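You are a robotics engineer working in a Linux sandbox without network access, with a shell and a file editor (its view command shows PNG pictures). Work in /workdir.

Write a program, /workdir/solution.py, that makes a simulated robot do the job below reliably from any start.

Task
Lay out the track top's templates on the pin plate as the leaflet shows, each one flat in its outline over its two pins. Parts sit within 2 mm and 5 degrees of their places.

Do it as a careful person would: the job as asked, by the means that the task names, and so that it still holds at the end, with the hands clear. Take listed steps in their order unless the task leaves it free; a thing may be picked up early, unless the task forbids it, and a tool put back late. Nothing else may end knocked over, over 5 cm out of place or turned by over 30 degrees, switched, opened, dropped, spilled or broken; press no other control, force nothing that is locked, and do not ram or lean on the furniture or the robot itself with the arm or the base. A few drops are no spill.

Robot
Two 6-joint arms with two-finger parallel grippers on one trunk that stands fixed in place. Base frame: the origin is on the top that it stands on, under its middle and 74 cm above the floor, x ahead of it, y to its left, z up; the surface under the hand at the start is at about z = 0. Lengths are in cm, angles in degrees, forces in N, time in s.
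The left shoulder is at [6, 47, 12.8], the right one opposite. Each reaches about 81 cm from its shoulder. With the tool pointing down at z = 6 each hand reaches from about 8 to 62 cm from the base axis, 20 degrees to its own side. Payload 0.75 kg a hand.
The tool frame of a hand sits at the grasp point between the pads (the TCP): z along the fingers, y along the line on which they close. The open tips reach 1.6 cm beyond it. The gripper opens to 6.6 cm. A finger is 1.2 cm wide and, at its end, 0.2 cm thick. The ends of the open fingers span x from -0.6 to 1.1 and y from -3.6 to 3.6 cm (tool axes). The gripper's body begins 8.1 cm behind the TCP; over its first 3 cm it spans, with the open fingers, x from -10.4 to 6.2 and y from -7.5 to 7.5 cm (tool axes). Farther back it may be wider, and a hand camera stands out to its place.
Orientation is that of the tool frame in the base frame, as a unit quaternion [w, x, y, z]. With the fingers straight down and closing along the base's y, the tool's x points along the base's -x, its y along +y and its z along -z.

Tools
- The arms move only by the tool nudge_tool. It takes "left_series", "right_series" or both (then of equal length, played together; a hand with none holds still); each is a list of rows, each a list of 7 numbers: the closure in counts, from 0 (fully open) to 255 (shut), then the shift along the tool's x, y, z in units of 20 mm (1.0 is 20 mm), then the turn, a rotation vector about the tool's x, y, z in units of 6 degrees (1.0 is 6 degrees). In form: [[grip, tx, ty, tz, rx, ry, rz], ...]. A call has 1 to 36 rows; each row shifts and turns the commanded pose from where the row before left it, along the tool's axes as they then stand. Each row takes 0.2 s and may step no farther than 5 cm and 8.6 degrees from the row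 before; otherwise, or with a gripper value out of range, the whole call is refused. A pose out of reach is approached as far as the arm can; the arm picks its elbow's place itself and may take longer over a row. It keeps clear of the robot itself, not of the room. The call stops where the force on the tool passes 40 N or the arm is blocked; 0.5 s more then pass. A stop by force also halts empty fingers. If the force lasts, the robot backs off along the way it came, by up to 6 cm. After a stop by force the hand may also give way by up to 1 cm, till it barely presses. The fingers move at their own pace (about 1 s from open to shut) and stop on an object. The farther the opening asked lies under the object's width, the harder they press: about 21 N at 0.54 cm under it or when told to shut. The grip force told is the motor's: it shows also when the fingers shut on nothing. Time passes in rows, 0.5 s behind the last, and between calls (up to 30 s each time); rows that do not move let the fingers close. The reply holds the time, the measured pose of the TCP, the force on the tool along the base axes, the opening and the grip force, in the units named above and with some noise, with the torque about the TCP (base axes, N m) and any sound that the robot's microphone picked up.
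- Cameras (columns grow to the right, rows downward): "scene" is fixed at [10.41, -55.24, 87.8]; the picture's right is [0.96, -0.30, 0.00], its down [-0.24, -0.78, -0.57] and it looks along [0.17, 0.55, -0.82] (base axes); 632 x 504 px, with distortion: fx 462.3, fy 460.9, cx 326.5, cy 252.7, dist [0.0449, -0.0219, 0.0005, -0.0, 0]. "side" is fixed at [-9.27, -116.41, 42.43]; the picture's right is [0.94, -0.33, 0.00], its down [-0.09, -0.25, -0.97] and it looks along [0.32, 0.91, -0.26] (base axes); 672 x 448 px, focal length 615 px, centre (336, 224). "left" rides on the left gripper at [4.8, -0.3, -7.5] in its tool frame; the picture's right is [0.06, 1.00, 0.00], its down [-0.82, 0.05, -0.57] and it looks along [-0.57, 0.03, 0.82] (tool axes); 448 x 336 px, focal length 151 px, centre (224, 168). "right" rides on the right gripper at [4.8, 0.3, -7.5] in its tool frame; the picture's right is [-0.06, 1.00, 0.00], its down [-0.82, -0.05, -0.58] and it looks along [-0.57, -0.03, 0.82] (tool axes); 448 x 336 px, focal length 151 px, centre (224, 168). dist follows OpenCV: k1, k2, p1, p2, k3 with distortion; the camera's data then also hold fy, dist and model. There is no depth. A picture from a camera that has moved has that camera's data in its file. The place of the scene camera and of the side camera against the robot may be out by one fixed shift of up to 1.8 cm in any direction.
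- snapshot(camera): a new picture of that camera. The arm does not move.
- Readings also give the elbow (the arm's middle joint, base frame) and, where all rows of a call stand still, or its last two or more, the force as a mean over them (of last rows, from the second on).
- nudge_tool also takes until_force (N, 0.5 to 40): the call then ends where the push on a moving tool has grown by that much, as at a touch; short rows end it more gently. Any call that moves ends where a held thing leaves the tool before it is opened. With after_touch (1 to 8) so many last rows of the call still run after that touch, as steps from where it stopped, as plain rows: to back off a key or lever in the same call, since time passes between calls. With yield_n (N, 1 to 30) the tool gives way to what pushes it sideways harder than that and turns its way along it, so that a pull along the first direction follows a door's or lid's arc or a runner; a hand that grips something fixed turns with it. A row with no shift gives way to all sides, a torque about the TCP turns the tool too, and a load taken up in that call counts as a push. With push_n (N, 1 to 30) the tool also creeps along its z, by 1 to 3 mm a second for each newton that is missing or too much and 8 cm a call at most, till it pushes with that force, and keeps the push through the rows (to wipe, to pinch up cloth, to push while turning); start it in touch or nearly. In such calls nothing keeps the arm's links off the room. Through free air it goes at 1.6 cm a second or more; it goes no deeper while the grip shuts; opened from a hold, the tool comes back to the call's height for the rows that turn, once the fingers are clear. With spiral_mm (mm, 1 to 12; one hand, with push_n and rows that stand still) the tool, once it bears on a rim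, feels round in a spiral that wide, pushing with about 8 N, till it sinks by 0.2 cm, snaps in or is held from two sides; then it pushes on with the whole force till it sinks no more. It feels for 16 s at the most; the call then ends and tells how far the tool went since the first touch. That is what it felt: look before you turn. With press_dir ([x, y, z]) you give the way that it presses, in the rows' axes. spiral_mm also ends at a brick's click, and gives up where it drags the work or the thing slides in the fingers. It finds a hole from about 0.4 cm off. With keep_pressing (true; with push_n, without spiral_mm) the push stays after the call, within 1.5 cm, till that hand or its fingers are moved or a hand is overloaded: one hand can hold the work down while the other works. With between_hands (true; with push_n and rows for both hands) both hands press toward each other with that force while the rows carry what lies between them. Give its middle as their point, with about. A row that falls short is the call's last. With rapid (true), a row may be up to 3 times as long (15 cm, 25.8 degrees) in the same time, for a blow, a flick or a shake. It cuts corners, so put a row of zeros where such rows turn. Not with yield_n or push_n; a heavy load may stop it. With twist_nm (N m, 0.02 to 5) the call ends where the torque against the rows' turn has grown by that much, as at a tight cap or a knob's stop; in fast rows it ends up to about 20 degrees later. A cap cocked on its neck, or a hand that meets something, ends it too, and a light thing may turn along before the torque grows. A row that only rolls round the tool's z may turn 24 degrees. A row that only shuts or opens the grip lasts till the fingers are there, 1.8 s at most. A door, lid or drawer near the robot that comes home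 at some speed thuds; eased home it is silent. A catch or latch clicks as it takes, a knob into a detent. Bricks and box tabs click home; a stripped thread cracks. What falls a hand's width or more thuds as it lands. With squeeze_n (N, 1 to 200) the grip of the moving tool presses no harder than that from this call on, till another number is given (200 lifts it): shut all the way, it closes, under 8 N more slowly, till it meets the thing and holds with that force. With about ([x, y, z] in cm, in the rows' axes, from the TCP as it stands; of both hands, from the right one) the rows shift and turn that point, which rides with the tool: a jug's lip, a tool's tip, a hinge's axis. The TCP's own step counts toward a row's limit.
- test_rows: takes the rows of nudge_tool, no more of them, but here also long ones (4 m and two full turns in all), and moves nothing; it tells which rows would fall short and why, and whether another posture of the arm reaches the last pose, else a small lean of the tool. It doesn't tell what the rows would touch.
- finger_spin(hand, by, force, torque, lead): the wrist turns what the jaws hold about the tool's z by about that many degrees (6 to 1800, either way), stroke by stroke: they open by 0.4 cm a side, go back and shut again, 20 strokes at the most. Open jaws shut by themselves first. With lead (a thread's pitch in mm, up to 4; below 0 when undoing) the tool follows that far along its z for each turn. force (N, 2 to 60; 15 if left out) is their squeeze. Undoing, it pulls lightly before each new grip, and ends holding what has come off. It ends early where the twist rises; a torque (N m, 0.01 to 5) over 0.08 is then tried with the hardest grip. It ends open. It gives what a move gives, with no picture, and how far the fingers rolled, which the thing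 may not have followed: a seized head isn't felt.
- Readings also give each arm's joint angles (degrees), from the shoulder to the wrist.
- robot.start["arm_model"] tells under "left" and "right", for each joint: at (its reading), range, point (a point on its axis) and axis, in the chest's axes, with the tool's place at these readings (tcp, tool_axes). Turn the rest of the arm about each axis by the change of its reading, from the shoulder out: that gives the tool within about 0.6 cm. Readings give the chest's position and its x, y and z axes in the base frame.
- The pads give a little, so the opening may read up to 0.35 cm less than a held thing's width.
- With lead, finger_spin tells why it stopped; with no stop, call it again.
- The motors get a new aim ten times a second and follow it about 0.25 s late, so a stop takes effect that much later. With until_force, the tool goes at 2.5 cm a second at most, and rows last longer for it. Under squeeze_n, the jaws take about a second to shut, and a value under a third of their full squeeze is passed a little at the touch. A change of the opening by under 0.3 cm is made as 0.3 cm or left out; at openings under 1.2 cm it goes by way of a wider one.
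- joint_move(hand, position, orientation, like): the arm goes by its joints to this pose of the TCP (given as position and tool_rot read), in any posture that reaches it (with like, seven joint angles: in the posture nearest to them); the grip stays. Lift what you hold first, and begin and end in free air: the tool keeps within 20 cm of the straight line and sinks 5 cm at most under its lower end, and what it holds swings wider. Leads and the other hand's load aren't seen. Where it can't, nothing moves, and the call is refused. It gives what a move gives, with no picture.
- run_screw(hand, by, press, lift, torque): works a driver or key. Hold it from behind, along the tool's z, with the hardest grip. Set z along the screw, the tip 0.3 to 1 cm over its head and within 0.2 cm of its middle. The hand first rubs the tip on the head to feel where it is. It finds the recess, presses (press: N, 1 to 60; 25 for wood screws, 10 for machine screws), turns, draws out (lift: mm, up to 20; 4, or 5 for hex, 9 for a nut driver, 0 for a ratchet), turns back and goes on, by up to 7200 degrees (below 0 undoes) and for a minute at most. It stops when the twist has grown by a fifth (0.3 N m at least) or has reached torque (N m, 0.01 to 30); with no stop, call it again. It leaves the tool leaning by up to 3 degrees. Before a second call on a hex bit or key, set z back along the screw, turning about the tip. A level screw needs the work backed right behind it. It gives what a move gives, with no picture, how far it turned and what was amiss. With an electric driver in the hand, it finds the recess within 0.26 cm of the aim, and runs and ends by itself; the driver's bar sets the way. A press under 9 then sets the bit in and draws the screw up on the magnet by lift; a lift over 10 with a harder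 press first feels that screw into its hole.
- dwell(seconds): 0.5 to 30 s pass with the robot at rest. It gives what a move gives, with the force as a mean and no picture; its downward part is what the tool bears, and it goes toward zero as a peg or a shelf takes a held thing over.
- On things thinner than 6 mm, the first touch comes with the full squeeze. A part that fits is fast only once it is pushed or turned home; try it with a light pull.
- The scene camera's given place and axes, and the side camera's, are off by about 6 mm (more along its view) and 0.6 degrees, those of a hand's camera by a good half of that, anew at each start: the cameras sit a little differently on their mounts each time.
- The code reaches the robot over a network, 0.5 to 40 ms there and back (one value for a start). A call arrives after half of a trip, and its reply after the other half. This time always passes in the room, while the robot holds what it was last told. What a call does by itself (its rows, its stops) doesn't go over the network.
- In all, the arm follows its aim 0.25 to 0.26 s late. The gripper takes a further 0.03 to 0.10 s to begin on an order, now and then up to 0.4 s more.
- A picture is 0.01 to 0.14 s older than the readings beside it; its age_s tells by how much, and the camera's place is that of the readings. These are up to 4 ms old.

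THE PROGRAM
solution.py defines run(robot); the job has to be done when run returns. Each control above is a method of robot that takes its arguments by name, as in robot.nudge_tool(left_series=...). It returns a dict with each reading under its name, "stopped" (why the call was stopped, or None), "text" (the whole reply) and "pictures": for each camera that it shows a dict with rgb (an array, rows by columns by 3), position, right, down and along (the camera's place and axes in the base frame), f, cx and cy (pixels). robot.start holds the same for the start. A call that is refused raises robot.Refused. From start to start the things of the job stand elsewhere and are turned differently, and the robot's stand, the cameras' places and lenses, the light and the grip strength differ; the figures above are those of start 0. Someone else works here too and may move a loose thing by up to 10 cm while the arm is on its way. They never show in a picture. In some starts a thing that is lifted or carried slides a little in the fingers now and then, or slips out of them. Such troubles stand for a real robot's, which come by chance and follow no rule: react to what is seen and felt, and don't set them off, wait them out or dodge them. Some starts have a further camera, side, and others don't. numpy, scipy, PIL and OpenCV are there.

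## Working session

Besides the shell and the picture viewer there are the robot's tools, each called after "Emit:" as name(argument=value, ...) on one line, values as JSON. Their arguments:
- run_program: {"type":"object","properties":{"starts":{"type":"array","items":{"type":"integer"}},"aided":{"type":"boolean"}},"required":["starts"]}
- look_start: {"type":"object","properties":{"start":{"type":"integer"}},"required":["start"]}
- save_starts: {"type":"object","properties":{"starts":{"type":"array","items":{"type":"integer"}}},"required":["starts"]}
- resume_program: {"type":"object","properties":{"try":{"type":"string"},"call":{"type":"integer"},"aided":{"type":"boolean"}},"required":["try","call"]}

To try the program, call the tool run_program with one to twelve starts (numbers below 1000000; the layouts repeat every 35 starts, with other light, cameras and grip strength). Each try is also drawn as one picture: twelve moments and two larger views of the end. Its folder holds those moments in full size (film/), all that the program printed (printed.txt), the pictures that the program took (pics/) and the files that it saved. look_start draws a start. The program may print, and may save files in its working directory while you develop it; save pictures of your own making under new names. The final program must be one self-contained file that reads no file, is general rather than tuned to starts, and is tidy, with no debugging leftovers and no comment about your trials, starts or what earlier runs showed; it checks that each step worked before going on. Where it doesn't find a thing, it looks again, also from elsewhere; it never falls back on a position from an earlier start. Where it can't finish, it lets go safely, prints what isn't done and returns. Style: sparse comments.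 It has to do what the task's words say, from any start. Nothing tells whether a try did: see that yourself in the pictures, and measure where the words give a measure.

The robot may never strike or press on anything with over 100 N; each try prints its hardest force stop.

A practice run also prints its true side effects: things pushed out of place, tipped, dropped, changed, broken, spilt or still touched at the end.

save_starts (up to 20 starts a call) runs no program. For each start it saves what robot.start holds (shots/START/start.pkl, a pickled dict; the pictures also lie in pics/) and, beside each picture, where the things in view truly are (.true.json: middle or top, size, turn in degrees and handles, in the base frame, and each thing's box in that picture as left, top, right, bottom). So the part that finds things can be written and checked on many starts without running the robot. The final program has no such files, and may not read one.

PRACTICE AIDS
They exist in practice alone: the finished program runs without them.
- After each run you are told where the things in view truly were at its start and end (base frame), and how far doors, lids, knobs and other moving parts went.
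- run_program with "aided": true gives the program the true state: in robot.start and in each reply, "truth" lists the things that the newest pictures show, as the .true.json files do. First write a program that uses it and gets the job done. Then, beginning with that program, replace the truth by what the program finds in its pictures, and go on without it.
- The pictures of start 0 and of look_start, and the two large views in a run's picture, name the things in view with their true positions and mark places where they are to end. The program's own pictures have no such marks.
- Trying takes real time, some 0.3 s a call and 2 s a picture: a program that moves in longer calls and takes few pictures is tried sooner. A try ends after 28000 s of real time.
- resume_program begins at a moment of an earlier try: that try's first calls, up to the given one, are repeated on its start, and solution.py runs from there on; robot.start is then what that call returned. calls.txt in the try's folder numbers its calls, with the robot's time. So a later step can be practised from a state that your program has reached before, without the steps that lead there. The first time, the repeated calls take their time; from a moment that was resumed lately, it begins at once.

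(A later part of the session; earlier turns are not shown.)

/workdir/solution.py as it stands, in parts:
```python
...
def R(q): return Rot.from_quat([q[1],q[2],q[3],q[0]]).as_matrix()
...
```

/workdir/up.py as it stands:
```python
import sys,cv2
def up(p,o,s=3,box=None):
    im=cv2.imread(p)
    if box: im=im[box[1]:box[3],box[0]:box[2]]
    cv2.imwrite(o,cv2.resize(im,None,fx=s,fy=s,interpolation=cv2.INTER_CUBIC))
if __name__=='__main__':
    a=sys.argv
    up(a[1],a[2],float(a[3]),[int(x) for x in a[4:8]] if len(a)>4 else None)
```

```bash
cd /workdir; python3 up.py runs/003_start0/pics/014_right.png v/a.png 3; python3 up.py runs/003_start0/pics/019_right.png v/b.png 3; python3 -c "
import pickle
L=pickle.load(open('runs/003_start0/log.pkl','rb'))
for n,k,r in L[-3:]: print(n,{a:b for a,b in r.items() if a not in('text','pictures')})
print(L[1])
"
```

```text
nudge_tool {'stopped': None, 't': 12.6, 'left_position': [29.71, 19.32, 26.94], 'left_tool_rot': [-0.004, 0.001, 1.0, 0.005], 'left_force': [-0.7, 0.8, -1.5], 'left_mean force': [-0.64, 0.57, -0.87], 'left_ft_torque': [-0.08, 0.01, 0.01], 'left_gripper_width': 1.44, 'left_finger_force': 0.0, 'left_joint angles': [49.5, 2.0, 0.0, 79.7, -0.1, 99.0, 49.3], 'left_elbow': [10.5, 41.67, 42.62], 'right_position': [26.09, -6.12, 8.63], 'right_tool_rot': [-0.002, 0.0, 1.0, -0.004], 'right_force': [0.3, -0.8, 1.9], 'right_mean force': [0.2, 0.09, 1.61], 'right_ft_torque': [-0.08, 0.01, 0.02], 'right_gripper_width': 1.4, 'right_finger_force': 0.1, 'right_joint angles': [63.9, 23.1, 0.0, 85.2, 0.0, 72.2, 63.8], 'right_elbow': [13.59, -31.5, 38.08], "left joints allow a turn about the tool's z of": [220.0, -120.0], "right joints allow a turn about the tool's z of": [110.0, -240.0], 'chest position': [0.01, 0.0, 12.78], 'chest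 axes': [[1.0, 0.0, 0.0], [0.0, 1.0, 0.0], [0.0, 0.0, 1.0]], 'truth': [{'name': 'back template', 'centre': [26.7, 25.2, 1.9], 'size': [7.6, 9.6, 2.0], 'yaw': 99.0, 'tilt': 0, 'foot_top_z': [0.9, 2.9]}, {'name': 'left front template', 'centre': [26.1, -28.5, 1.9], 'size': [4.0, 9.6, 2.0], 'yaw': 93.0, 'tilt': 0, 'foot_top_z': [0.9, 2.9]}, {'name': 'right front template', 'centre': [23.2, 40.5, 1.7], 'size': [4.0, 9.6, 2.0], 'yaw': 31.0, 'tilt': 10, 'foot_top_z': [-0.2, 3.6]}, {'name': 'sleeve template', 'centre': [45.8, 21.6, 1.9], 'size': [6.0, 8.4, 2.0], 'yaw': -72.0, 'tilt': 0, 'foot_top_z': [0.9, 2.9]}, {'name': 'sleeve template', 'centre': [20.7, -37.1, 1.9], 'size': [6.0, 8.4, 2.0], 'yaw': 158.0, 'tilt': 0, 'foot_top_z': [0.9, 2.9]}, {'name': 'left hood template', 'centre': [39.0, -21.8, 1.9], 'size': [4.6, 5.7, 2.0], 'yaw': -80.0, 'tilt': 0, 'foot_top_z': [0.9, 2.9]}, {'name': 'right hood template', 'centre': [38.1, 39.7, 1.9], 'size': [4.6, 5.7, 2.0], 'yaw': 64.0, 'tilt': 16, 'foot_top_z': [0.0, 3.8]}, {'name': 'pocket template', 'centre': [47.1, 35.5, 1.9], 'size': [3.4, 4.0, 2.0], 'yaw': 33.0, 'tilt': 0, 'foot_top_z': [0.9, 2.9]}, {'name': 'pocket template', 'centre': [42.0, -34.3, 1.9], 'size': [3.4, 4.0, 2.0], 'yaw': 162.0, 'tilt': 0, 'foot_top_z': [0.9, 2.9]}, {'name': 'collar template', 'centre': [50.4, -30.0, 1.9], 'size': [2.3, 7.6, 2.0], 'yaw': 85.0, 'tilt': 0, 'foot_top_z': [0.9, 2.9]}, {'name': 'hem band template', 'centre': [47.5, -9.1, 1.9], 'size': [2.2, 11.0, 2.0], 'yaw': 1.0, 'tilt': 0, 'foot_top_z': [0.9, 2.9]}, {'name': 'pin plate', 'centre': [31.0, 0.5, 1.9], 'size': [30.4, 20.0, 2.0], 'yaw': -90.0, 'tilt': 0, 'foot_top_z': [0.9, 2.9]}, {'name': 'lay plan board', 'centre': [36.2, 0.5, 0.5], 'size': [78.0, 32.0, 0.9], 'yaw': -90.0, 'tilt': 0, 'foot_top_z':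 [0.0, 0.9]}, {'name': 'lay plan leaflet', 'centre': [63.9, 0.7, 13.3], 'size': [42.0, 19.3, 26.5], 'yaw': -91.0, 'tilt': 0, 'foot_top_z': [0.0, 26.5]}]}
joint_move {'stopped': None, 't': 13.4, 'left_position': [29.71, 19.32, 26.95], 'left_tool_rot': [-0.004, 0.001, 1.0, 0.005], 'left_force': [-1.1, 0.9, -1.3], 'left_ft_torque': [-0.06, 0.01, 0.02], 'left_gripper_width': 1.44, 'left_finger_force': 0.1, 'left_joint angles': [49.5, 2.0, 0.0, 79.7, -0.1, 99.0, 49.3], 'left_elbow': [10.5, 41.67, 42.62], 'right_position': [27.89, -7.97, 5.91], 'right_tool_rot': [-0.001, 0.0, 1.0, -0.003], 'right_force': [0.6, 1.7, 2.0], 'right_ft_torque': [-0.08, 0.06, -0.01], 'right_gripper_width': 1.4, 'right_finger_force': 0.1, 'right_joint angles': [60.7, 23.4, 0.0, 90.3, 0.0, 66.6, 60.7], 'right_elbow': [14.5, -31.79, 37.99], 'chest position': [0.01, 0.0, 12.78], 'chest axes': [[1.0, 0.0, 0.0], [0.0, 1.0, 0.0], [0.0, 0.0, 1.0]], 'truth': [{'name': 'back template', 'centre': [26.7, 25.2, 1.9], 'size': [7.6, 9.6, 2.0], 'yaw': 99.0, 'tilt': 0, 'foot_top_z': [0.9, 2.9]}, {'name': 'left front template', 'centre': [26.1, -28.5, 1.9], 'size': [4.0, 9.6, 2.0], 'yaw': 93.0, 'tilt': 0, 'foot_top_z': [0.9, 2.9]}, {'name': 'right front template', 'centre': [23.2, 40.5, 1.7], 'size': [4.0, 9.6, 2.0], 'yaw': 31.0, 'tilt': 10, 'foot_top_z': [-0.2, 3.6]}, {'name': 'sleeve template', 'centre': [45.8, 21.6, 1.9], 'size': [6.0, 8.4, 2.0], 'yaw': -72.0, 'tilt': 0, 'foot_top_z': [0.9, 2.9]}, {'name': 'sleeve template', 'centre': [20.7, -37.1, 1.9], 'size': [6.0, 8.4, 2.0], 'yaw': 158.0, 'tilt': 0, 'foot_top_z': [0.9, 2.9]}, {'name': 'left hood template', 'centre': [39.0, -21.8, 1.9], 'size': [4.6, 5.7, 2.0], 'yaw': -80.0, 'tilt': 0, 'foot_top_z': [0.9, 2.9]}, {'name': 'right hood template', 'centre': [38.1,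 39.7, 1.9], 'size': [4.6, 5.7, 2.0], 'yaw': 64.0, 'tilt': 16, 'foot_top_z': [0.0, 3.8]}, {'name': 'pocket template', 'centre': [47.1, 35.5, 1.9], 'size': [3.4, 4.0, 2.0], 'yaw': 33.0, 'tilt': 0, 'foot_top_z': [0.9, 2.9]}, {'name': 'pocket template', 'centre': [42.0, -34.3, 1.9], 'size': [3.4, 4.0, 2.0], 'yaw': 162.0, 'tilt': 0, 'foot_top_z': [0.9, 2.9]}, {'name': 'collar template', 'centre': [50.4, -30.0, 1.9], 'size': [2.3, 7.6, 2.0], 'yaw': 85.0, 'tilt': 0, 'foot_top_z': [0.9, 2.9]}, {'name': 'hem band template', 'centre': [47.5, -9.1, 1.9], 'size': [2.2, 11.0, 2.0], 'yaw': 1.0, 'tilt': 0, 'foot_top_z': [0.9, 2.9]}, {'name': 'pin plate', 'centre': [31.0, 0.5, 1.9], 'size': [30.4, 20.0, 2.0], 'yaw': -90.0, 'tilt': 0, 'foot_top_z': [0.9, 2.9]}, {'name': 'lay plan board', 'centre': [36.2, 0.5, 0.5], 'size': [78.0, 32.0, 0.9], 'yaw': -90.0, 'tilt': 0, 'foot_top_z': [0.0, 0.9]}, {'name': 'lay plan leaflet', 'centre': [63.9, 0.7, 13.3], 'size': [42.0, 19.3, 26.5], 'yaw': -91.0, 'tilt': 0, 'foot_top_z': [0.0, 26.5]}]}
snapshot {'stopped': None, 'taken': '', 'truth': [{'name': 'back template', 'centre': [26.7, 25.2, 1.9], 'size': [7.6, 9.6, 2.0], 'yaw': 99.0, 'tilt': 0, 'foot_top_z': [0.9, 2.9]}, {'name': 'left front template', 'centre': [26.1, -28.5, 1.9], 'size': [4.0, 9.6, 2.0], 'yaw': 93.0, 'tilt': 0, 'foot_top_z': [0.9, 2.9]}, {'name': 'right front template', 'centre': [23.2, 40.5, 1.7], 'size': [4.0, 9.6, 2.0], 'yaw': 31.0, 'tilt': 10, 'foot_top_z': [-0.2, 3.6]}, {'name': 'sleeve template', 'centre': [45.8, 21.6, 1.9], 'size': [6.0, 8.4, 2.0], 'yaw': -72.0, 'tilt': 0, 'foot_top_z': [0.9, 2.9]}, {'name': 'sleeve template', 'centre': [20.7, -37.1, 1.9], 'size': [6.0, 8.4, 2.0], 'yaw': 158.0, 'tilt': 0, 'foot_top_z': [0.9, 2.9]}, {'name': 'left hood template', 'centre': [39.0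, -21.8, 1.9], 'size': [4.6, 5.7, 2.0], 'yaw': -80.0, 'tilt': 0, 'foot_top_z': [0.9, 2.9]}, {'name': 'right hood template', 'centre': [38.1, 39.7, 1.9], 'size': [4.6, 5.7, 2.0], 'yaw': 64.0, 'tilt': 16, 'foot_top_z': [0.0, 3.8]}, {'name': 'pocket template', 'centre': [47.1, 35.5, 1.9], 'size': [3.4, 4.0, 2.0], 'yaw': 33.0, 'tilt': 0, 'foot_top_z': [0.9, 2.9]}, {'name': 'pocket template', 'centre': [42.0, -34.3, 1.9], 'size': [3.4, 4.0, 2.0], 'yaw': 162.0, 'tilt': 0, 'foot_top_z': [0.9, 2.9]}, {'name': 'collar template', 'centre': [50.4, -30.0, 1.9], 'size': [2.3, 7.6, 2.0], 'yaw': 85.0, 'tilt': 0, 'foot_top_z': [0.9, 2.9]}, {'name': 'hem band template', 'centre': [47.5, -9.1, 1.9], 'size': [2.2, 11.0, 2.0], 'yaw': 1.0, 'tilt': 0, 'foot_top_z': [0.9, 2.9]}, {'name': 'pin plate', 'centre': [31.0, 0.5, 1.9], 'size': [30.4, 20.0, 2.0], 'yaw': -90.0, 'tilt': 0, 'foot_top_z': [0.9, 2.9]}, {'name': 'lay plan board', 'centre': [36.2, 0.5, 0.5], 'size': [78.0, 32.0, 0.9], 'yaw': -90.0, 'tilt': 0, 'foot_top_z': [0.0, 0.9]}, {'name': 'lay plan leaflet', 'centre': [63.9, 0.7, 13.3], 'size': [42.0, 19.3, 26.5], 'yaw': -91.0, 'tilt': 0, 'foot_top_z': [0.0, 26.5]}]}
('test_rows', {'right_series': [[0, 0, 0, 2, 0, 0, 0]]}, {'stopped': None, 'text': 'every row is in reach', 'every row is in reach': '', 'truth': [{'name': 'back template', 'centre': [26.7, 25.2, 1.9], 'size': [7.6, 9.6, 2.0], 'yaw': 99.0, 'tilt': 0, 'foot_top_z': [0.9, 2.9]}, {'name': 'left front template', 'centre': [26.1, -28.5, 1.9], 'size': [4.0, 9.6, 2.0], 'yaw': 93.0, 'tilt': 0, 'foot_top_z': [0.9, 2.9]}, {'name': 'right front template', 'centre': [23.2, 40.5, 1.7], 'size': [4.0, 9.6, 2.0], 'yaw': 31.0, 'tilt': 10, 'foot_top_z': [-0.2, 3.6]}, {'name': 'sleeve template', 'centre': [45.8, 21.6, 1.9], 'size': [6.0, 8.4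, 2.0], 'yaw': -72.0, 'tilt': 0, 'foot_top_z': [0.9, 2.9]}, {'name': 'sleeve template', 'centre': [20.7, -37.1, 1.9], 'size': [6.0, 8.4, 2.0], 'yaw': 158.0, 'tilt': 0, 'foot_top_z': [0.9, 2.9]}, {'name': 'left hood template', 'centre': [39.0, -21.8, 1.9], 'size': [4.6, 5.7, 2.0], 'yaw': -80.0, 'tilt': 0, 'foot_top_z': [0.9, 2.9]}, {'name': 'right hood template', 'centre': [38.1, 39.7, 1.9], 'size': [4.6, 5.7, 2.0], 'yaw': 64.0, 'tilt': 16, 'foot_top_z': [0.0, 3.8]}, {'name': 'pocket template', 'centre': [47.1, 35.5, 1.9], 'size': [3.4, 4.0, 2.0], 'yaw': 33.0, 'tilt': 0, 'foot_top_z': [0.9, 2.9]}, {'name': 'pocket template', 'centre': [42.0, -34.3, 1.9], 'size': [3.4, 4.0, 2.0], 'yaw': 162.0, 'tilt': 0, 'foot_top_z': [0.9, 2.9]}, {'name': 'collar template', 'centre': [50.4, -30.0, 1.9], 'size': [2.3, 7.6, 2.0], 'yaw': 85.0, 'tilt': 0, 'foot_top_z': [0.9, 2.9]}, {'name': 'hem band template', 'centre': [47.5, -9.1, 1.9], 'size': [2.2, 11.0, 2.0], 'yaw': 1.0, 'tilt': 0, 'foot_top_z': [0.9, 2.9]}, {'name': 'pin plate', 'centre': [31.0, 0.5, 1.9], 'size': [30.4, 20.0, 2.0], 'yaw': -90.0, 'tilt': 0, 'foot_top_z': [0.9, 2.9]}, {'name': 'lay plan board', 'centre': [36.2, 0.5, 0.5], 'size': [78.0, 32.0, 0.9], 'yaw': -90.0, 'tilt': 0, 'foot_top_z': [0.0, 0.9]}, {'name': 'lay plan leaflet', 'centre': [63.9, 0.7, 13.3], 'size': [42.0, 19.3, 26.5], 'yaw': -91.0, 'tilt': 0, 'foot_top_z': [0.0, 26.5]}], 'pictures': {}})
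```

View /workdir/v/a.png

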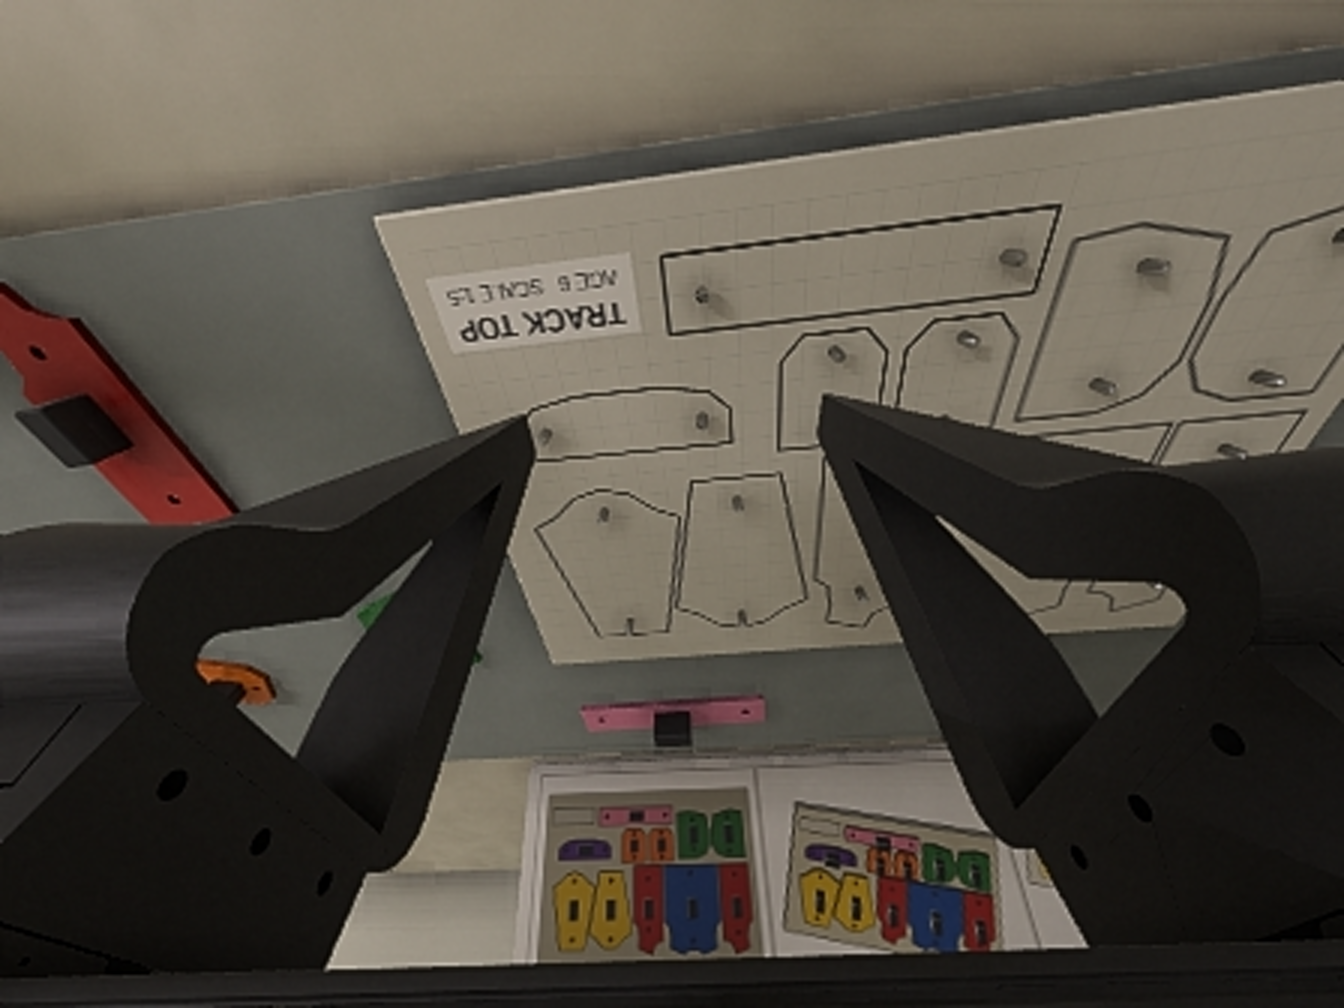

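View /workdir/v/b.png

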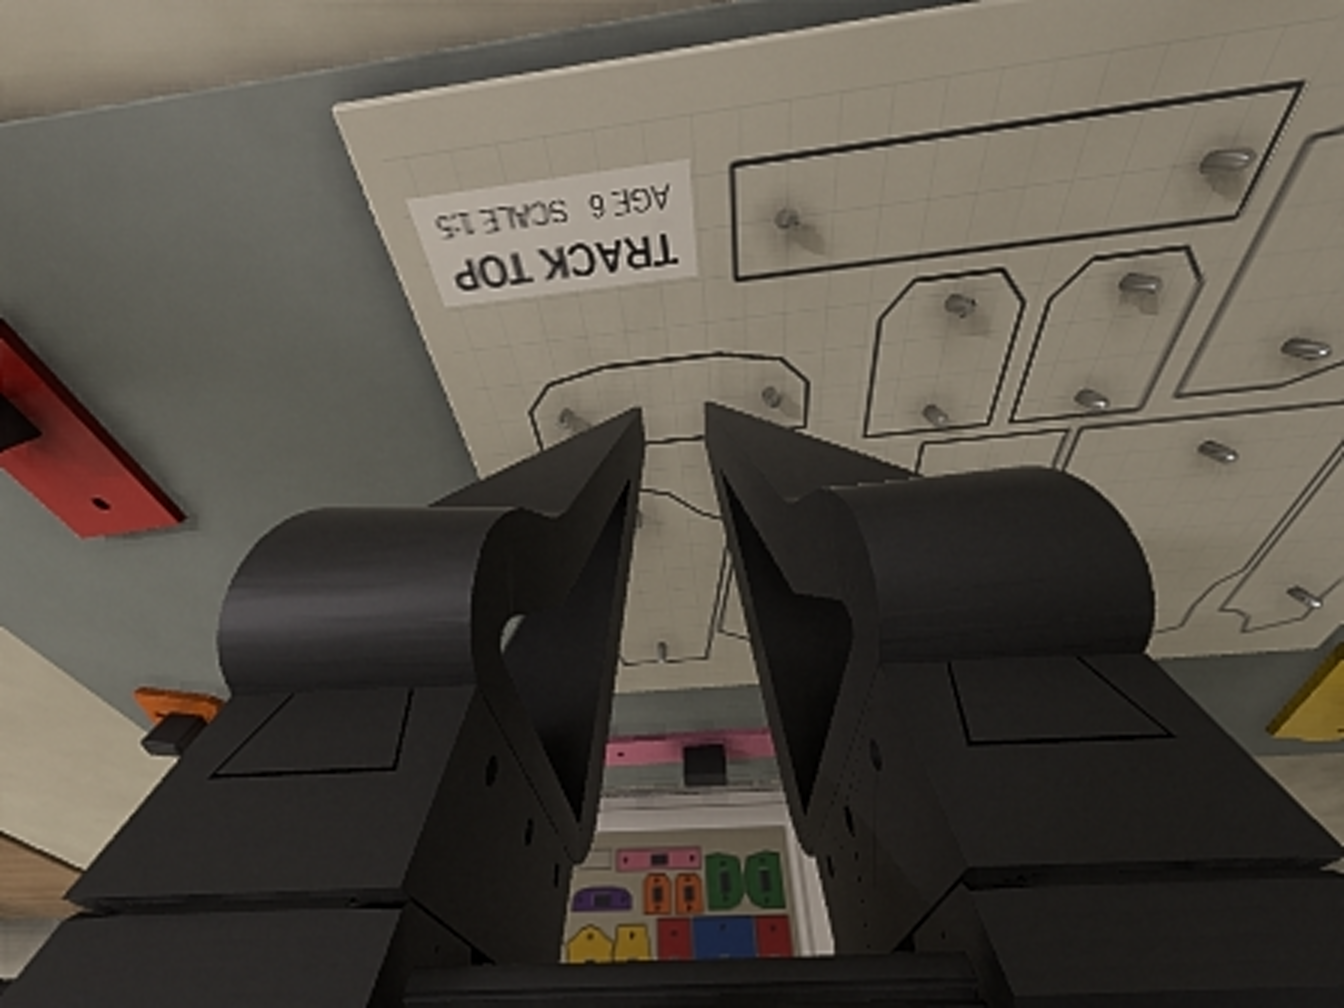

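```bash
cd /workdir; cat > base0.py <<'E'
import numpy as np, pickle, time, cv2
from scipy.spatial.transform import Rotation as Rot
def Rq(q): return Rot.from_quat([q[1],q[2],q[3],q[0]]).as_matrix()
def rv(v): return Rot.from_rotvec(v).as_matrix()
def lg(R): return Rot.from_matrix(R).as_rotvec()
DOWN=np.diag([-1.,1,-1])
def Rz(d): return rv([0,0,np.radians(d)])
def ori(yaw,pitch=0,roll=0): return Rz(yaw)@DOWN@rv([0,np.radians(pitch),0])@rv([np.radians(roll),0,0])
LOG=[]
class Arm:
    def __init__(s,robot,h):
        s.robot=robot;s.h=h;s.grip=0;s.read(robot.start);s.cp=s.p.copy();s.cR=s.R.copy()
    def read(s,r):
        s.r=r;s.p=np.array(r[s.h+'_position']);s.R=Rq(r[s.h+'_tool_rot']);s.q=np.array(r[s.h+'_joint angles'])
    def go(s,p,R,grip=None,step=4.,turn=8.,still=0,**k):
        if grip is not None: s.grip=grip
        p=np.array(p,float);w=lg(s.cR.T@R);d=p-s.cp
        n=int(max(1,np.ceil(np.linalg.norm(d)/step),np.ceil(np.degrees(np.linalg.norm(w))/turn)))
        rows=[]
        for i in range(n):
            Ri=s.cR@rv(w*i/n)
            rows.append([s.grip,*(Ri.T@d/n/2),*(np.degrees(w)/n/6)])
        rows+=[[s.grip,0,0,0,0,0,0]]*still
        rows=[[float(x) for x in r] for r in rows]
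        for i in range(0,len(rows),36):
            r=s.robot.nudge_tool(**{s.h+'_series':rows[i:i+36]},**k)
        s.cp=p;s.cR=R;s.read(r)
        LOG.append(dict(kind='go',h=s.h,cp=p,cR=R,r={a:b for a,b in r.items() if a not in('truth','pictures')}))
        if r['stopped']: print('STOP',r['stopped'])
        return r
    def snap(s,tag=''):
        r=s.robot.snapshot(camera=s.h)
        LOG.append(dict(kind='pic',h=s.h,tag=tag,pic=r['pictures'][s.h],truth=r.get('truth'),cp=s.cp,cR=s.cR,r={a:b for a,b in s.r.items() if a not in('truth','pictures')}))
E
cat base0.py > solution.py; cat >> solution.py <<'E'
def run(robot):
    A={h:Arm(robot,h) for h in('left','right')}
    T=robot.start['truth']
    pl=[t for t in T if t['name']=='pin plate'][0]['centre']
    rng=np.random.default_rng(1)
    for h,sg in(('left',1),('right',-1)): A[h].go([25,sg*38,20],ori(0),still=1)
    for h,sg in(('left',1),('right',-1)):
        a=A[h]
        a.go(a.cp,a.cR,grip=0,still=2);a.snap('open')
        for x,y,z in [(26,10,9),(32,10,9),(38,10,9),(26,3,9),(32,3,9),(26,-3,9),(22,-3,9)]:
            a.go([x+pl[0]-31,y*sg+pl[1],z],ori(0,-30),still=2);a.snap('plate')
        a.go([30,sg*8,12],ori(0))
        y0=-sg*40
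        for i in range(24):
            yaw=y0+[0,50,100,140,100,50,0,-50,-100,-140,-100,-50][i%12]
            a.go([rng.uniform(24,35)+pl[0]-31,sg*rng.uniform(3,14),rng.uniform(6,12)],ori(yaw,rng.uniform(-8,8),rng.uniform(-8,8)),grip=int(rng.choice([0,205])),still=2);a.snap('rand')
        a.go([30,sg*12,14],ori(y0),grip=0)
        a.go([30,sg*12,14],ori(0),grip=0)
        a.go([36,sg*8,22],ori(0,35),still=2);a.snap('leaflet')
        a.go([30,sg*12,14],ori(0),grip=0)
        for t in robot.start['truth']:
            if 'template' in t['name'] and t['centre'][1]*sg>0:
                c=np.array(t['centre']);c[2]=0
                for off,pit in (([-1,0,11],0),([2,0,9],-20),([-2,0,7],0)):
                    if c[0]>46: off=np.array(off)-[3,0,0]
                    a.go(c+off,ori(0,pit),still=2);a.snap(t['name'])
                a.go(a.cp+[0,0,5],ori(0))
        a.go([25,sg*38,20],ori(0),still=1)
    pickle.dump((robot.start,LOG),open('log.pkl','wb'))
E
python3 - <<'E'
exec(open('/workdir/base0.py').read())
print(ori(0,-30)[:,2], ori(0,-30)@[-.57,0,.82])
E
```

```text
[ 0.5        0.        -0.8660254] [ 0.90363448  0.         -0.42514083]
```

```bash
cd /workdir; sed -i 's/ori(0,-30)/ori(0,12)/; s/ori(0,35)/ori(0,-45)/; s/(\[2,0,9\],-20)/([0,0,9],8)/' solution.py; sed -i 's/\[36,sg\*8,22\]/[40,sg*8,18]/' solution.py
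```

```text
(no output)
```

Emit:
run_program(starts=[0,9,5], aided=true)

```text
start 0: the program ran to its end; ended at 215 s after 221 calls; force stops 0; side effects: none; picture: runs/004_start0/film.png
truly, at the start (base frame, cm): back template middle [26.7, 25.2, 1.9], turned 99.0 degrees; left front template middle [26.1, -28.5, 1.9], turned 93.0 degrees; right front template middle [23.2, 40.5, 1.7], turned 31.0 degrees; sleeve template middle [45.8, 21.6, 1.9], turned -72.0 degrees; sleeve template middle [20.7, -37.1, 1.9], turned 158.0 degrees; left hood template middle [39.0, -21.8, 1.9], turned -80.0 degrees; right hood template middle [38.1, 39.7, 1.9], turned 64.0 degrees; pocket template middle [47.1, 35.5, 1.9], turned 33.0 degrees; pocket template middle [42.0, -34.3, 1.9], turned 162.0 degrees; collar template middle [50.4, -30.0, 1.9], turned 85.0 degrees; hem band template middle [47.5, -9.1, 1.9], turned 1.0 degrees; pin plate middle [31.0, 0.5, 1.9], turned -90.0 degrees; lay plan board middle [36.2, 0.5, 0.5], turned -90.0 degrees; lay plan leaflet middle [63.9, 0.7, 13.3], turned -91.0 degrees
truly, at the end (base frame, cm): back template middle [26.7, 25.2, 1.9], turned 99.0 degrees; left front template middle [26.1, -28.5, 1.9], turned 93.0 degrees; right front template middle [23.2, 40.5, 1.7], turned 31.0 degrees; sleeve template middle [45.8, 21.6, 1.9], turned -72.0 degrees; sleeve template middle [20.7, -37.1, 1.9], turned 158.0 degrees; left hood template middle [39.0, -21.8, 1.9], turned -80.0 degrees; right hood template middle [38.1, 39.7, 1.9], turned 64.0 degrees; pocket template middle [47.1, 35.5, 1.9], turned 33.0 degrees; pocket template middle [42.0, -34.3, 1.9], turned 162.0 degrees; collar template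 middle [50.4, -30.0, 1.9], turned 85.0 degrees; hem band template middle [47.5, -9.1, 1.9], turned 1.0 degrees; ribbon reel middle [36.7, -71.0, 1.0], turned -75.0 degrees; pin plate middle [31.0, 0.5, 1.9], turned -90.0 degrees; lay plan board middle [36.2, 0.5, 0.5], turned -90.0 degrees

start 9: the program ran to its end; ended at 210 s after 221 calls; force stops 0; side effects: none; picture: runs/004_start9/film.png
truly, at the start (base frame, cm): back template middle [24.2, 26.4, 1.9], turned 94.0 degrees; left front template middle [28.7, -20.1, 1.9], turned 80.0 degrees; right front template middle [19.2, 36.8, 1.7], turned 100.0 degrees; sleeve template middle [38.4, 21.5, 1.9], turned 107.0 degrees; sleeve template middle [27.8, -36.8, 1.9], turned -99.0 degrees; left hood template middle [39.0, -21.8, 1.9], turned -80.0 degrees; right hood template middle [38.1, 30.2, 1.9], turned -105.0 degrees; pocket template middle [46.5, 30.6, 1.9], turned -12.0 degrees; pocket template middle [38.4, -31.0, 1.9], turned -110.0 degrees; collar template middle [46.8, -33.4, 1.9], turned -50.0 degrees; hem band template middle [47.8, -19.9, 1.9], turned -146.0 degrees; pin plate middle [31.0, 0.5, 1.9], turned -90.0 degrees; lay plan board middle [36.2, 0.5, 0.5], turned -90.0 degrees; lay plan leaflet middle [63.9, 3.4, 13.3], turned -89.0 degrees
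truly, at the end (base frame, cm): back template middle [24.2, 26.4, 1.9], turned 94.0 degrees; left front template middle [28.7, -20.1, 1.9], turned 80.0 degrees; right front template middle [19.2, 36.8, 1.7], turned 100.0 degrees; sleeve template middle [38.4, 21.5, 1.9], turned 107.0 degrees; sleeve template middle [27.8, -36.8, 1.9], turned -99.0 degrees; left hood template middle [39.0, -21.8, 1.9], turned -80.0 degrees; right hood template middle [38.1, 30.2, 1.9], turned -105.0 degrees; pocket template middle [46.5, 30.6, 1.9], turned -12.0 degrees; pocket template middle [38.4, -31.0, 1.9], turned -110.0 degrees; collar template middle [46.8, -33.4, 1.9], turned -50.0 degrees; hem band template middle [47.8, -19.9, 1.9], turned -146.0 degrees; ribbon reel middle [36.7, -71.0, 1.0], turned -75.0 degrees; pin plate middle [31.0, 0.5, 1.9], turned -90.0 degrees; lay plan board middle [36.2, 0.5, 0.5], turned -90.0 degrees

start 5: the program ran to its end; ended at 213 s after 221 calls; force stops 0; side effects: none; picture: runs/004_start5/film.png
truly, at the start (base frame, cm): back template middle [24.2, 24.7, 1.9], turned 43.0 degrees; left front template middle [31.2, -30.7, 1.9], turned -178.0 degrees; right front template middle [26.9, 38.5, 1.9], turned -75.0 degrees; sleeve template middle [46.4, 17.4, 1.9], turned -9.0 degrees; sleeve template middle [18.2, -31.4, 1.6], turned 175.0 degrees; left hood template middle [40.2, -21.0, 1.9], turned 55.0 degrees; right hood template middle [41.2, 35.0, 1.9], turned 75.0 degrees; pocket template middle [53.3, 37.7, 1.6], turned -165.0 degrees; pocket template middle [40.3, -33.5, 1.9], turned 171.0 degrees; collar template middle [49.8, -25.9, 1.9], turned 108.0 degrees; hem band template middle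 [44.4, -4.5, 1.9], turned 1.0 degrees; pin plate middle [31.0, 0.5, 1.9], turned -90.0 degrees; lay plan board middle [36.2, 0.5, 0.5], turned -90.0 degrees; lay plan leaflet middle [63.7, 0.5, 13.3], turned -90.0 degrees
truly, at the end (base frame, cm): back template middle [24.2, 24.7, 1.9], turned 43.0 degrees; left front template middle [31.2, -30.7, 1.9], turned -178.0 degrees; right front template middle [26.9, 38.5, 1.9], turned -75.0 degrees; sleeve template middle [46.4, 17.4, 1.9], turned -9.0 degrees; sleeve template middle [18.2, -31.4, 1.6], turned 175.0 degrees; left hood template middle [40.2, -21.0, 1.9], turned 55.0 degrees; right hood template middle [41.2, 35.0, 1.9], turned 75.0 degrees; pocket template middle [53.3, 37.7, 1.6], turned -165.0 degrees; pocket template middle [40.3, -33.5, 1.9], turned 171.0 degrees; collar template middle [49.8, -25.9, 1.9], turned 108.0 degrees; hem band template middle [44.4, -4.5, 1.9], turned 1.0 degrees; ribbon reel middle [36.7, -71.0, 1.0], turned -75.0 degrees; pin plate middle [31.0, 0.5, 1.9], turned -90.0 degrees; lay plan board middle [36.2, 0.5, 0.5], turned -90.0 degrees
```

```bash
cd /workdir; cat > tools.py <<'E'
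import numpy as np,cv2,pickle
def load(p):
    st,L=pickle.load(open(p+'/log.pkl','rb'));return st,L,[l for l in L if l['kind']=='pic']
def sheet(ims,out,cols=4,s=1.0):
    ims=[cv2.resize(i,None,fx=s,fy=s,interpolation=cv2.INTER_CUBIC) for i in ims]
    H=max(i.shape[0] for i in ims);W=max(i.shape[1] for i in ims)
    ims=[np.pad(i,((0,H-i.shape[0]),(0,W-i.shape[1]),(0,0))) for i in ims]
    while len(ims)%cols: ims.append(np.zeros_like(ims[0]))
    cv2.imwrite(out,np.vstack([np.hstack(ims[i:i+cols]) for i in range(0,len(ims),cols)])[...,::-1])
E
python3 -c "
from tools import *
st,L,P=load('runs/004_start9')
sheet([p['pic']['rgb'][::-1,::-1] for p in P if p['tag']=='leaflet'],'v/a.png',2,2)
sheet([p['pic']['rgb'] for p in P if 'template' in p['tag']][1::3],'v/b.png',4,1)
"
```

```text
(no output)
```

View /workdir/v/a.png

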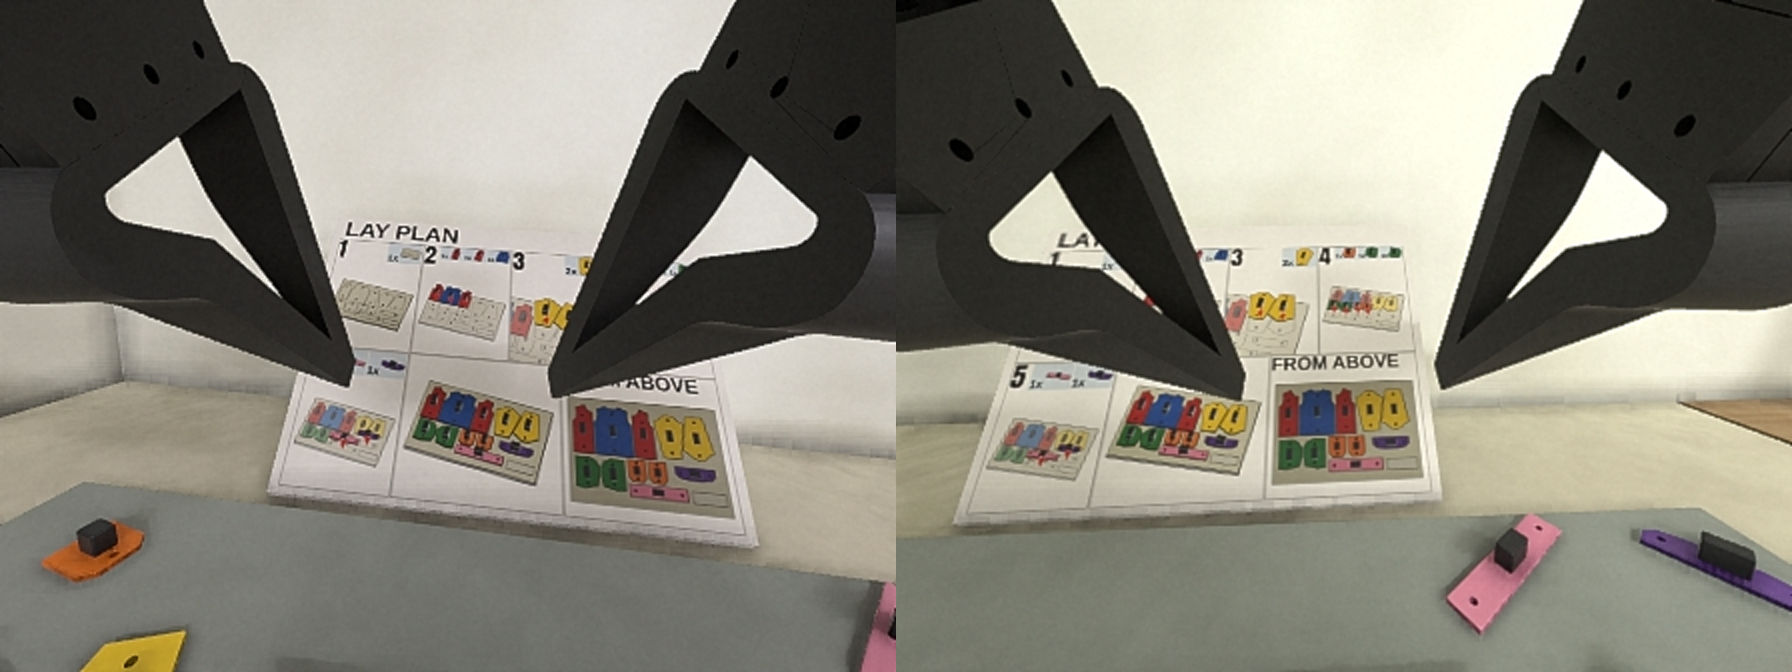

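View /workdir/v/b.png

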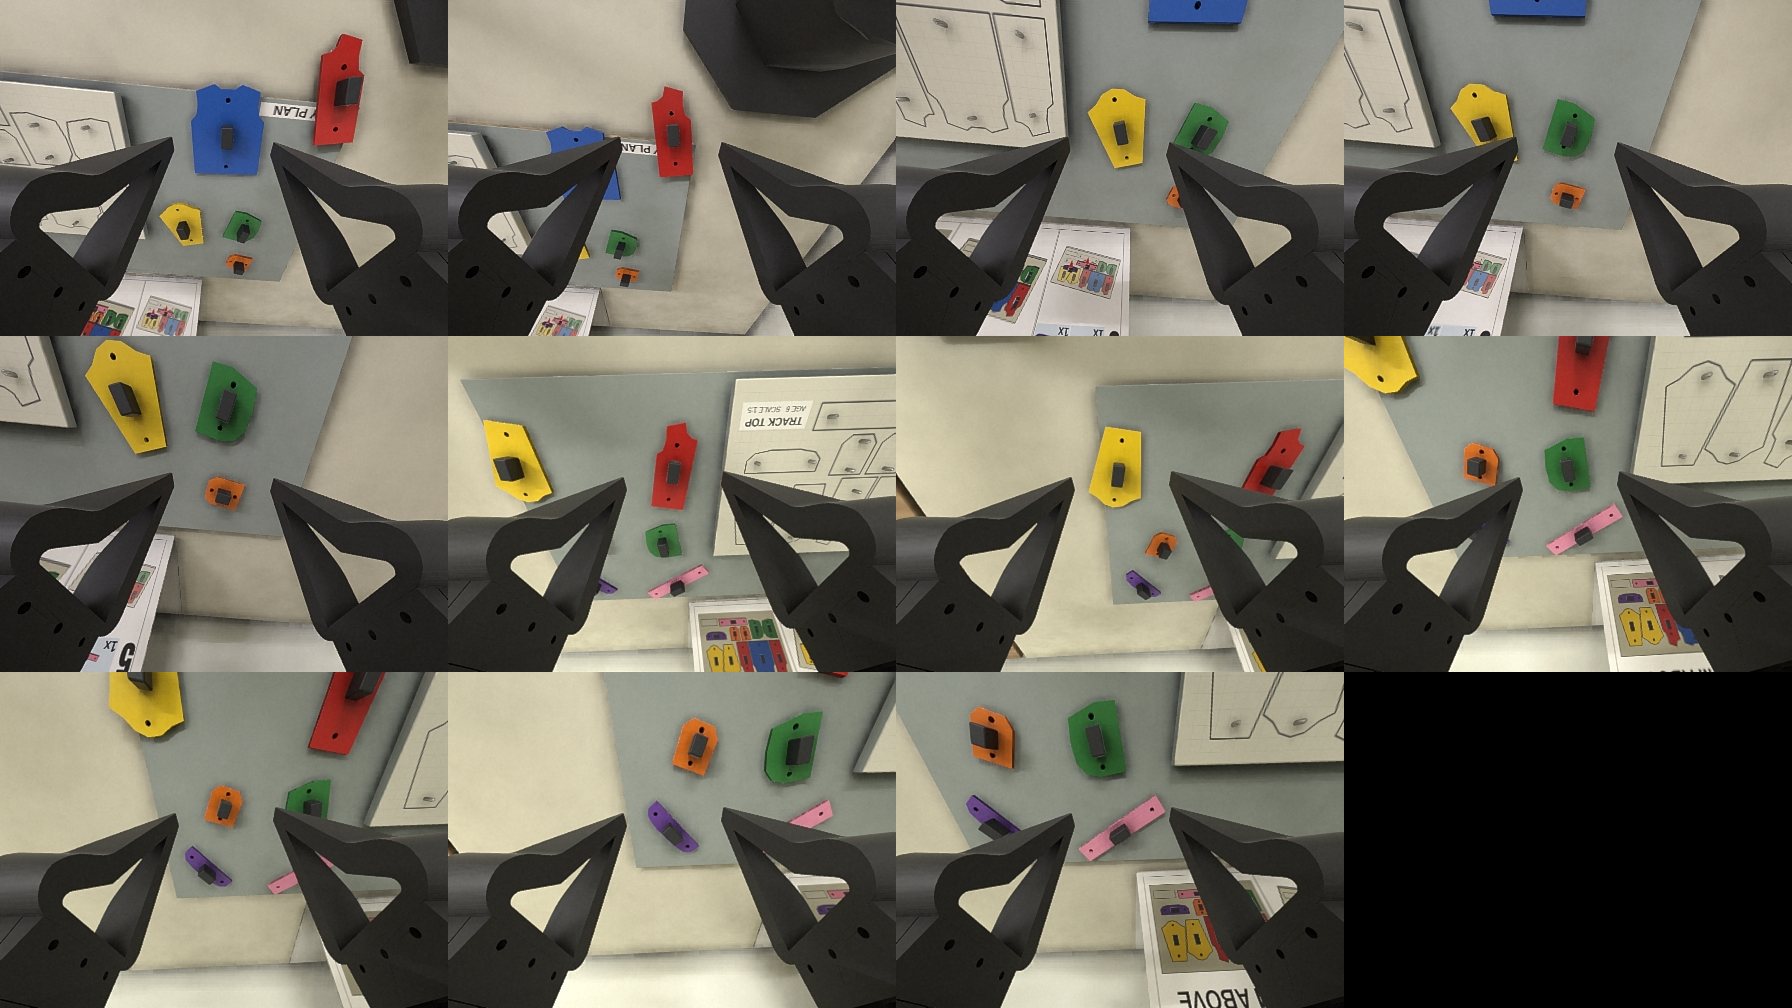

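```bash
cd /workdir; cat > ortho0.py <<'E'
from tools import *
im=cv2.imread('shots/0/pics/000_left.png')
src=np.float32([(25,85),(597,121),(607,446),(208,431)])/3-0.33
S=40
# ortho: column = (y+16)*S, row=(x+11)*S
dst=np.float32([(-15.2,-10),(15.2,-10),(15.2,10),(-15.2,10)])
H=cv2.getPerspectiveTransform(src,(dst+np.float32([16,11]))*S)
o=cv2.warpPerspective(im,H,(32*S,22*S),flags=cv2.INTER_CUBIC)
im2=cv2.imread('shots/0/pics/000_right.png')
cv2.imwrite('v/a.png',o)
st,L,P=load('runs/004_start9')
sheet([p['pic']['rgb'] for p in P if p['tag']=='plate'],'v/b.png',4,1)
E
python3 ortho0.py
```

```text
(no output)
```

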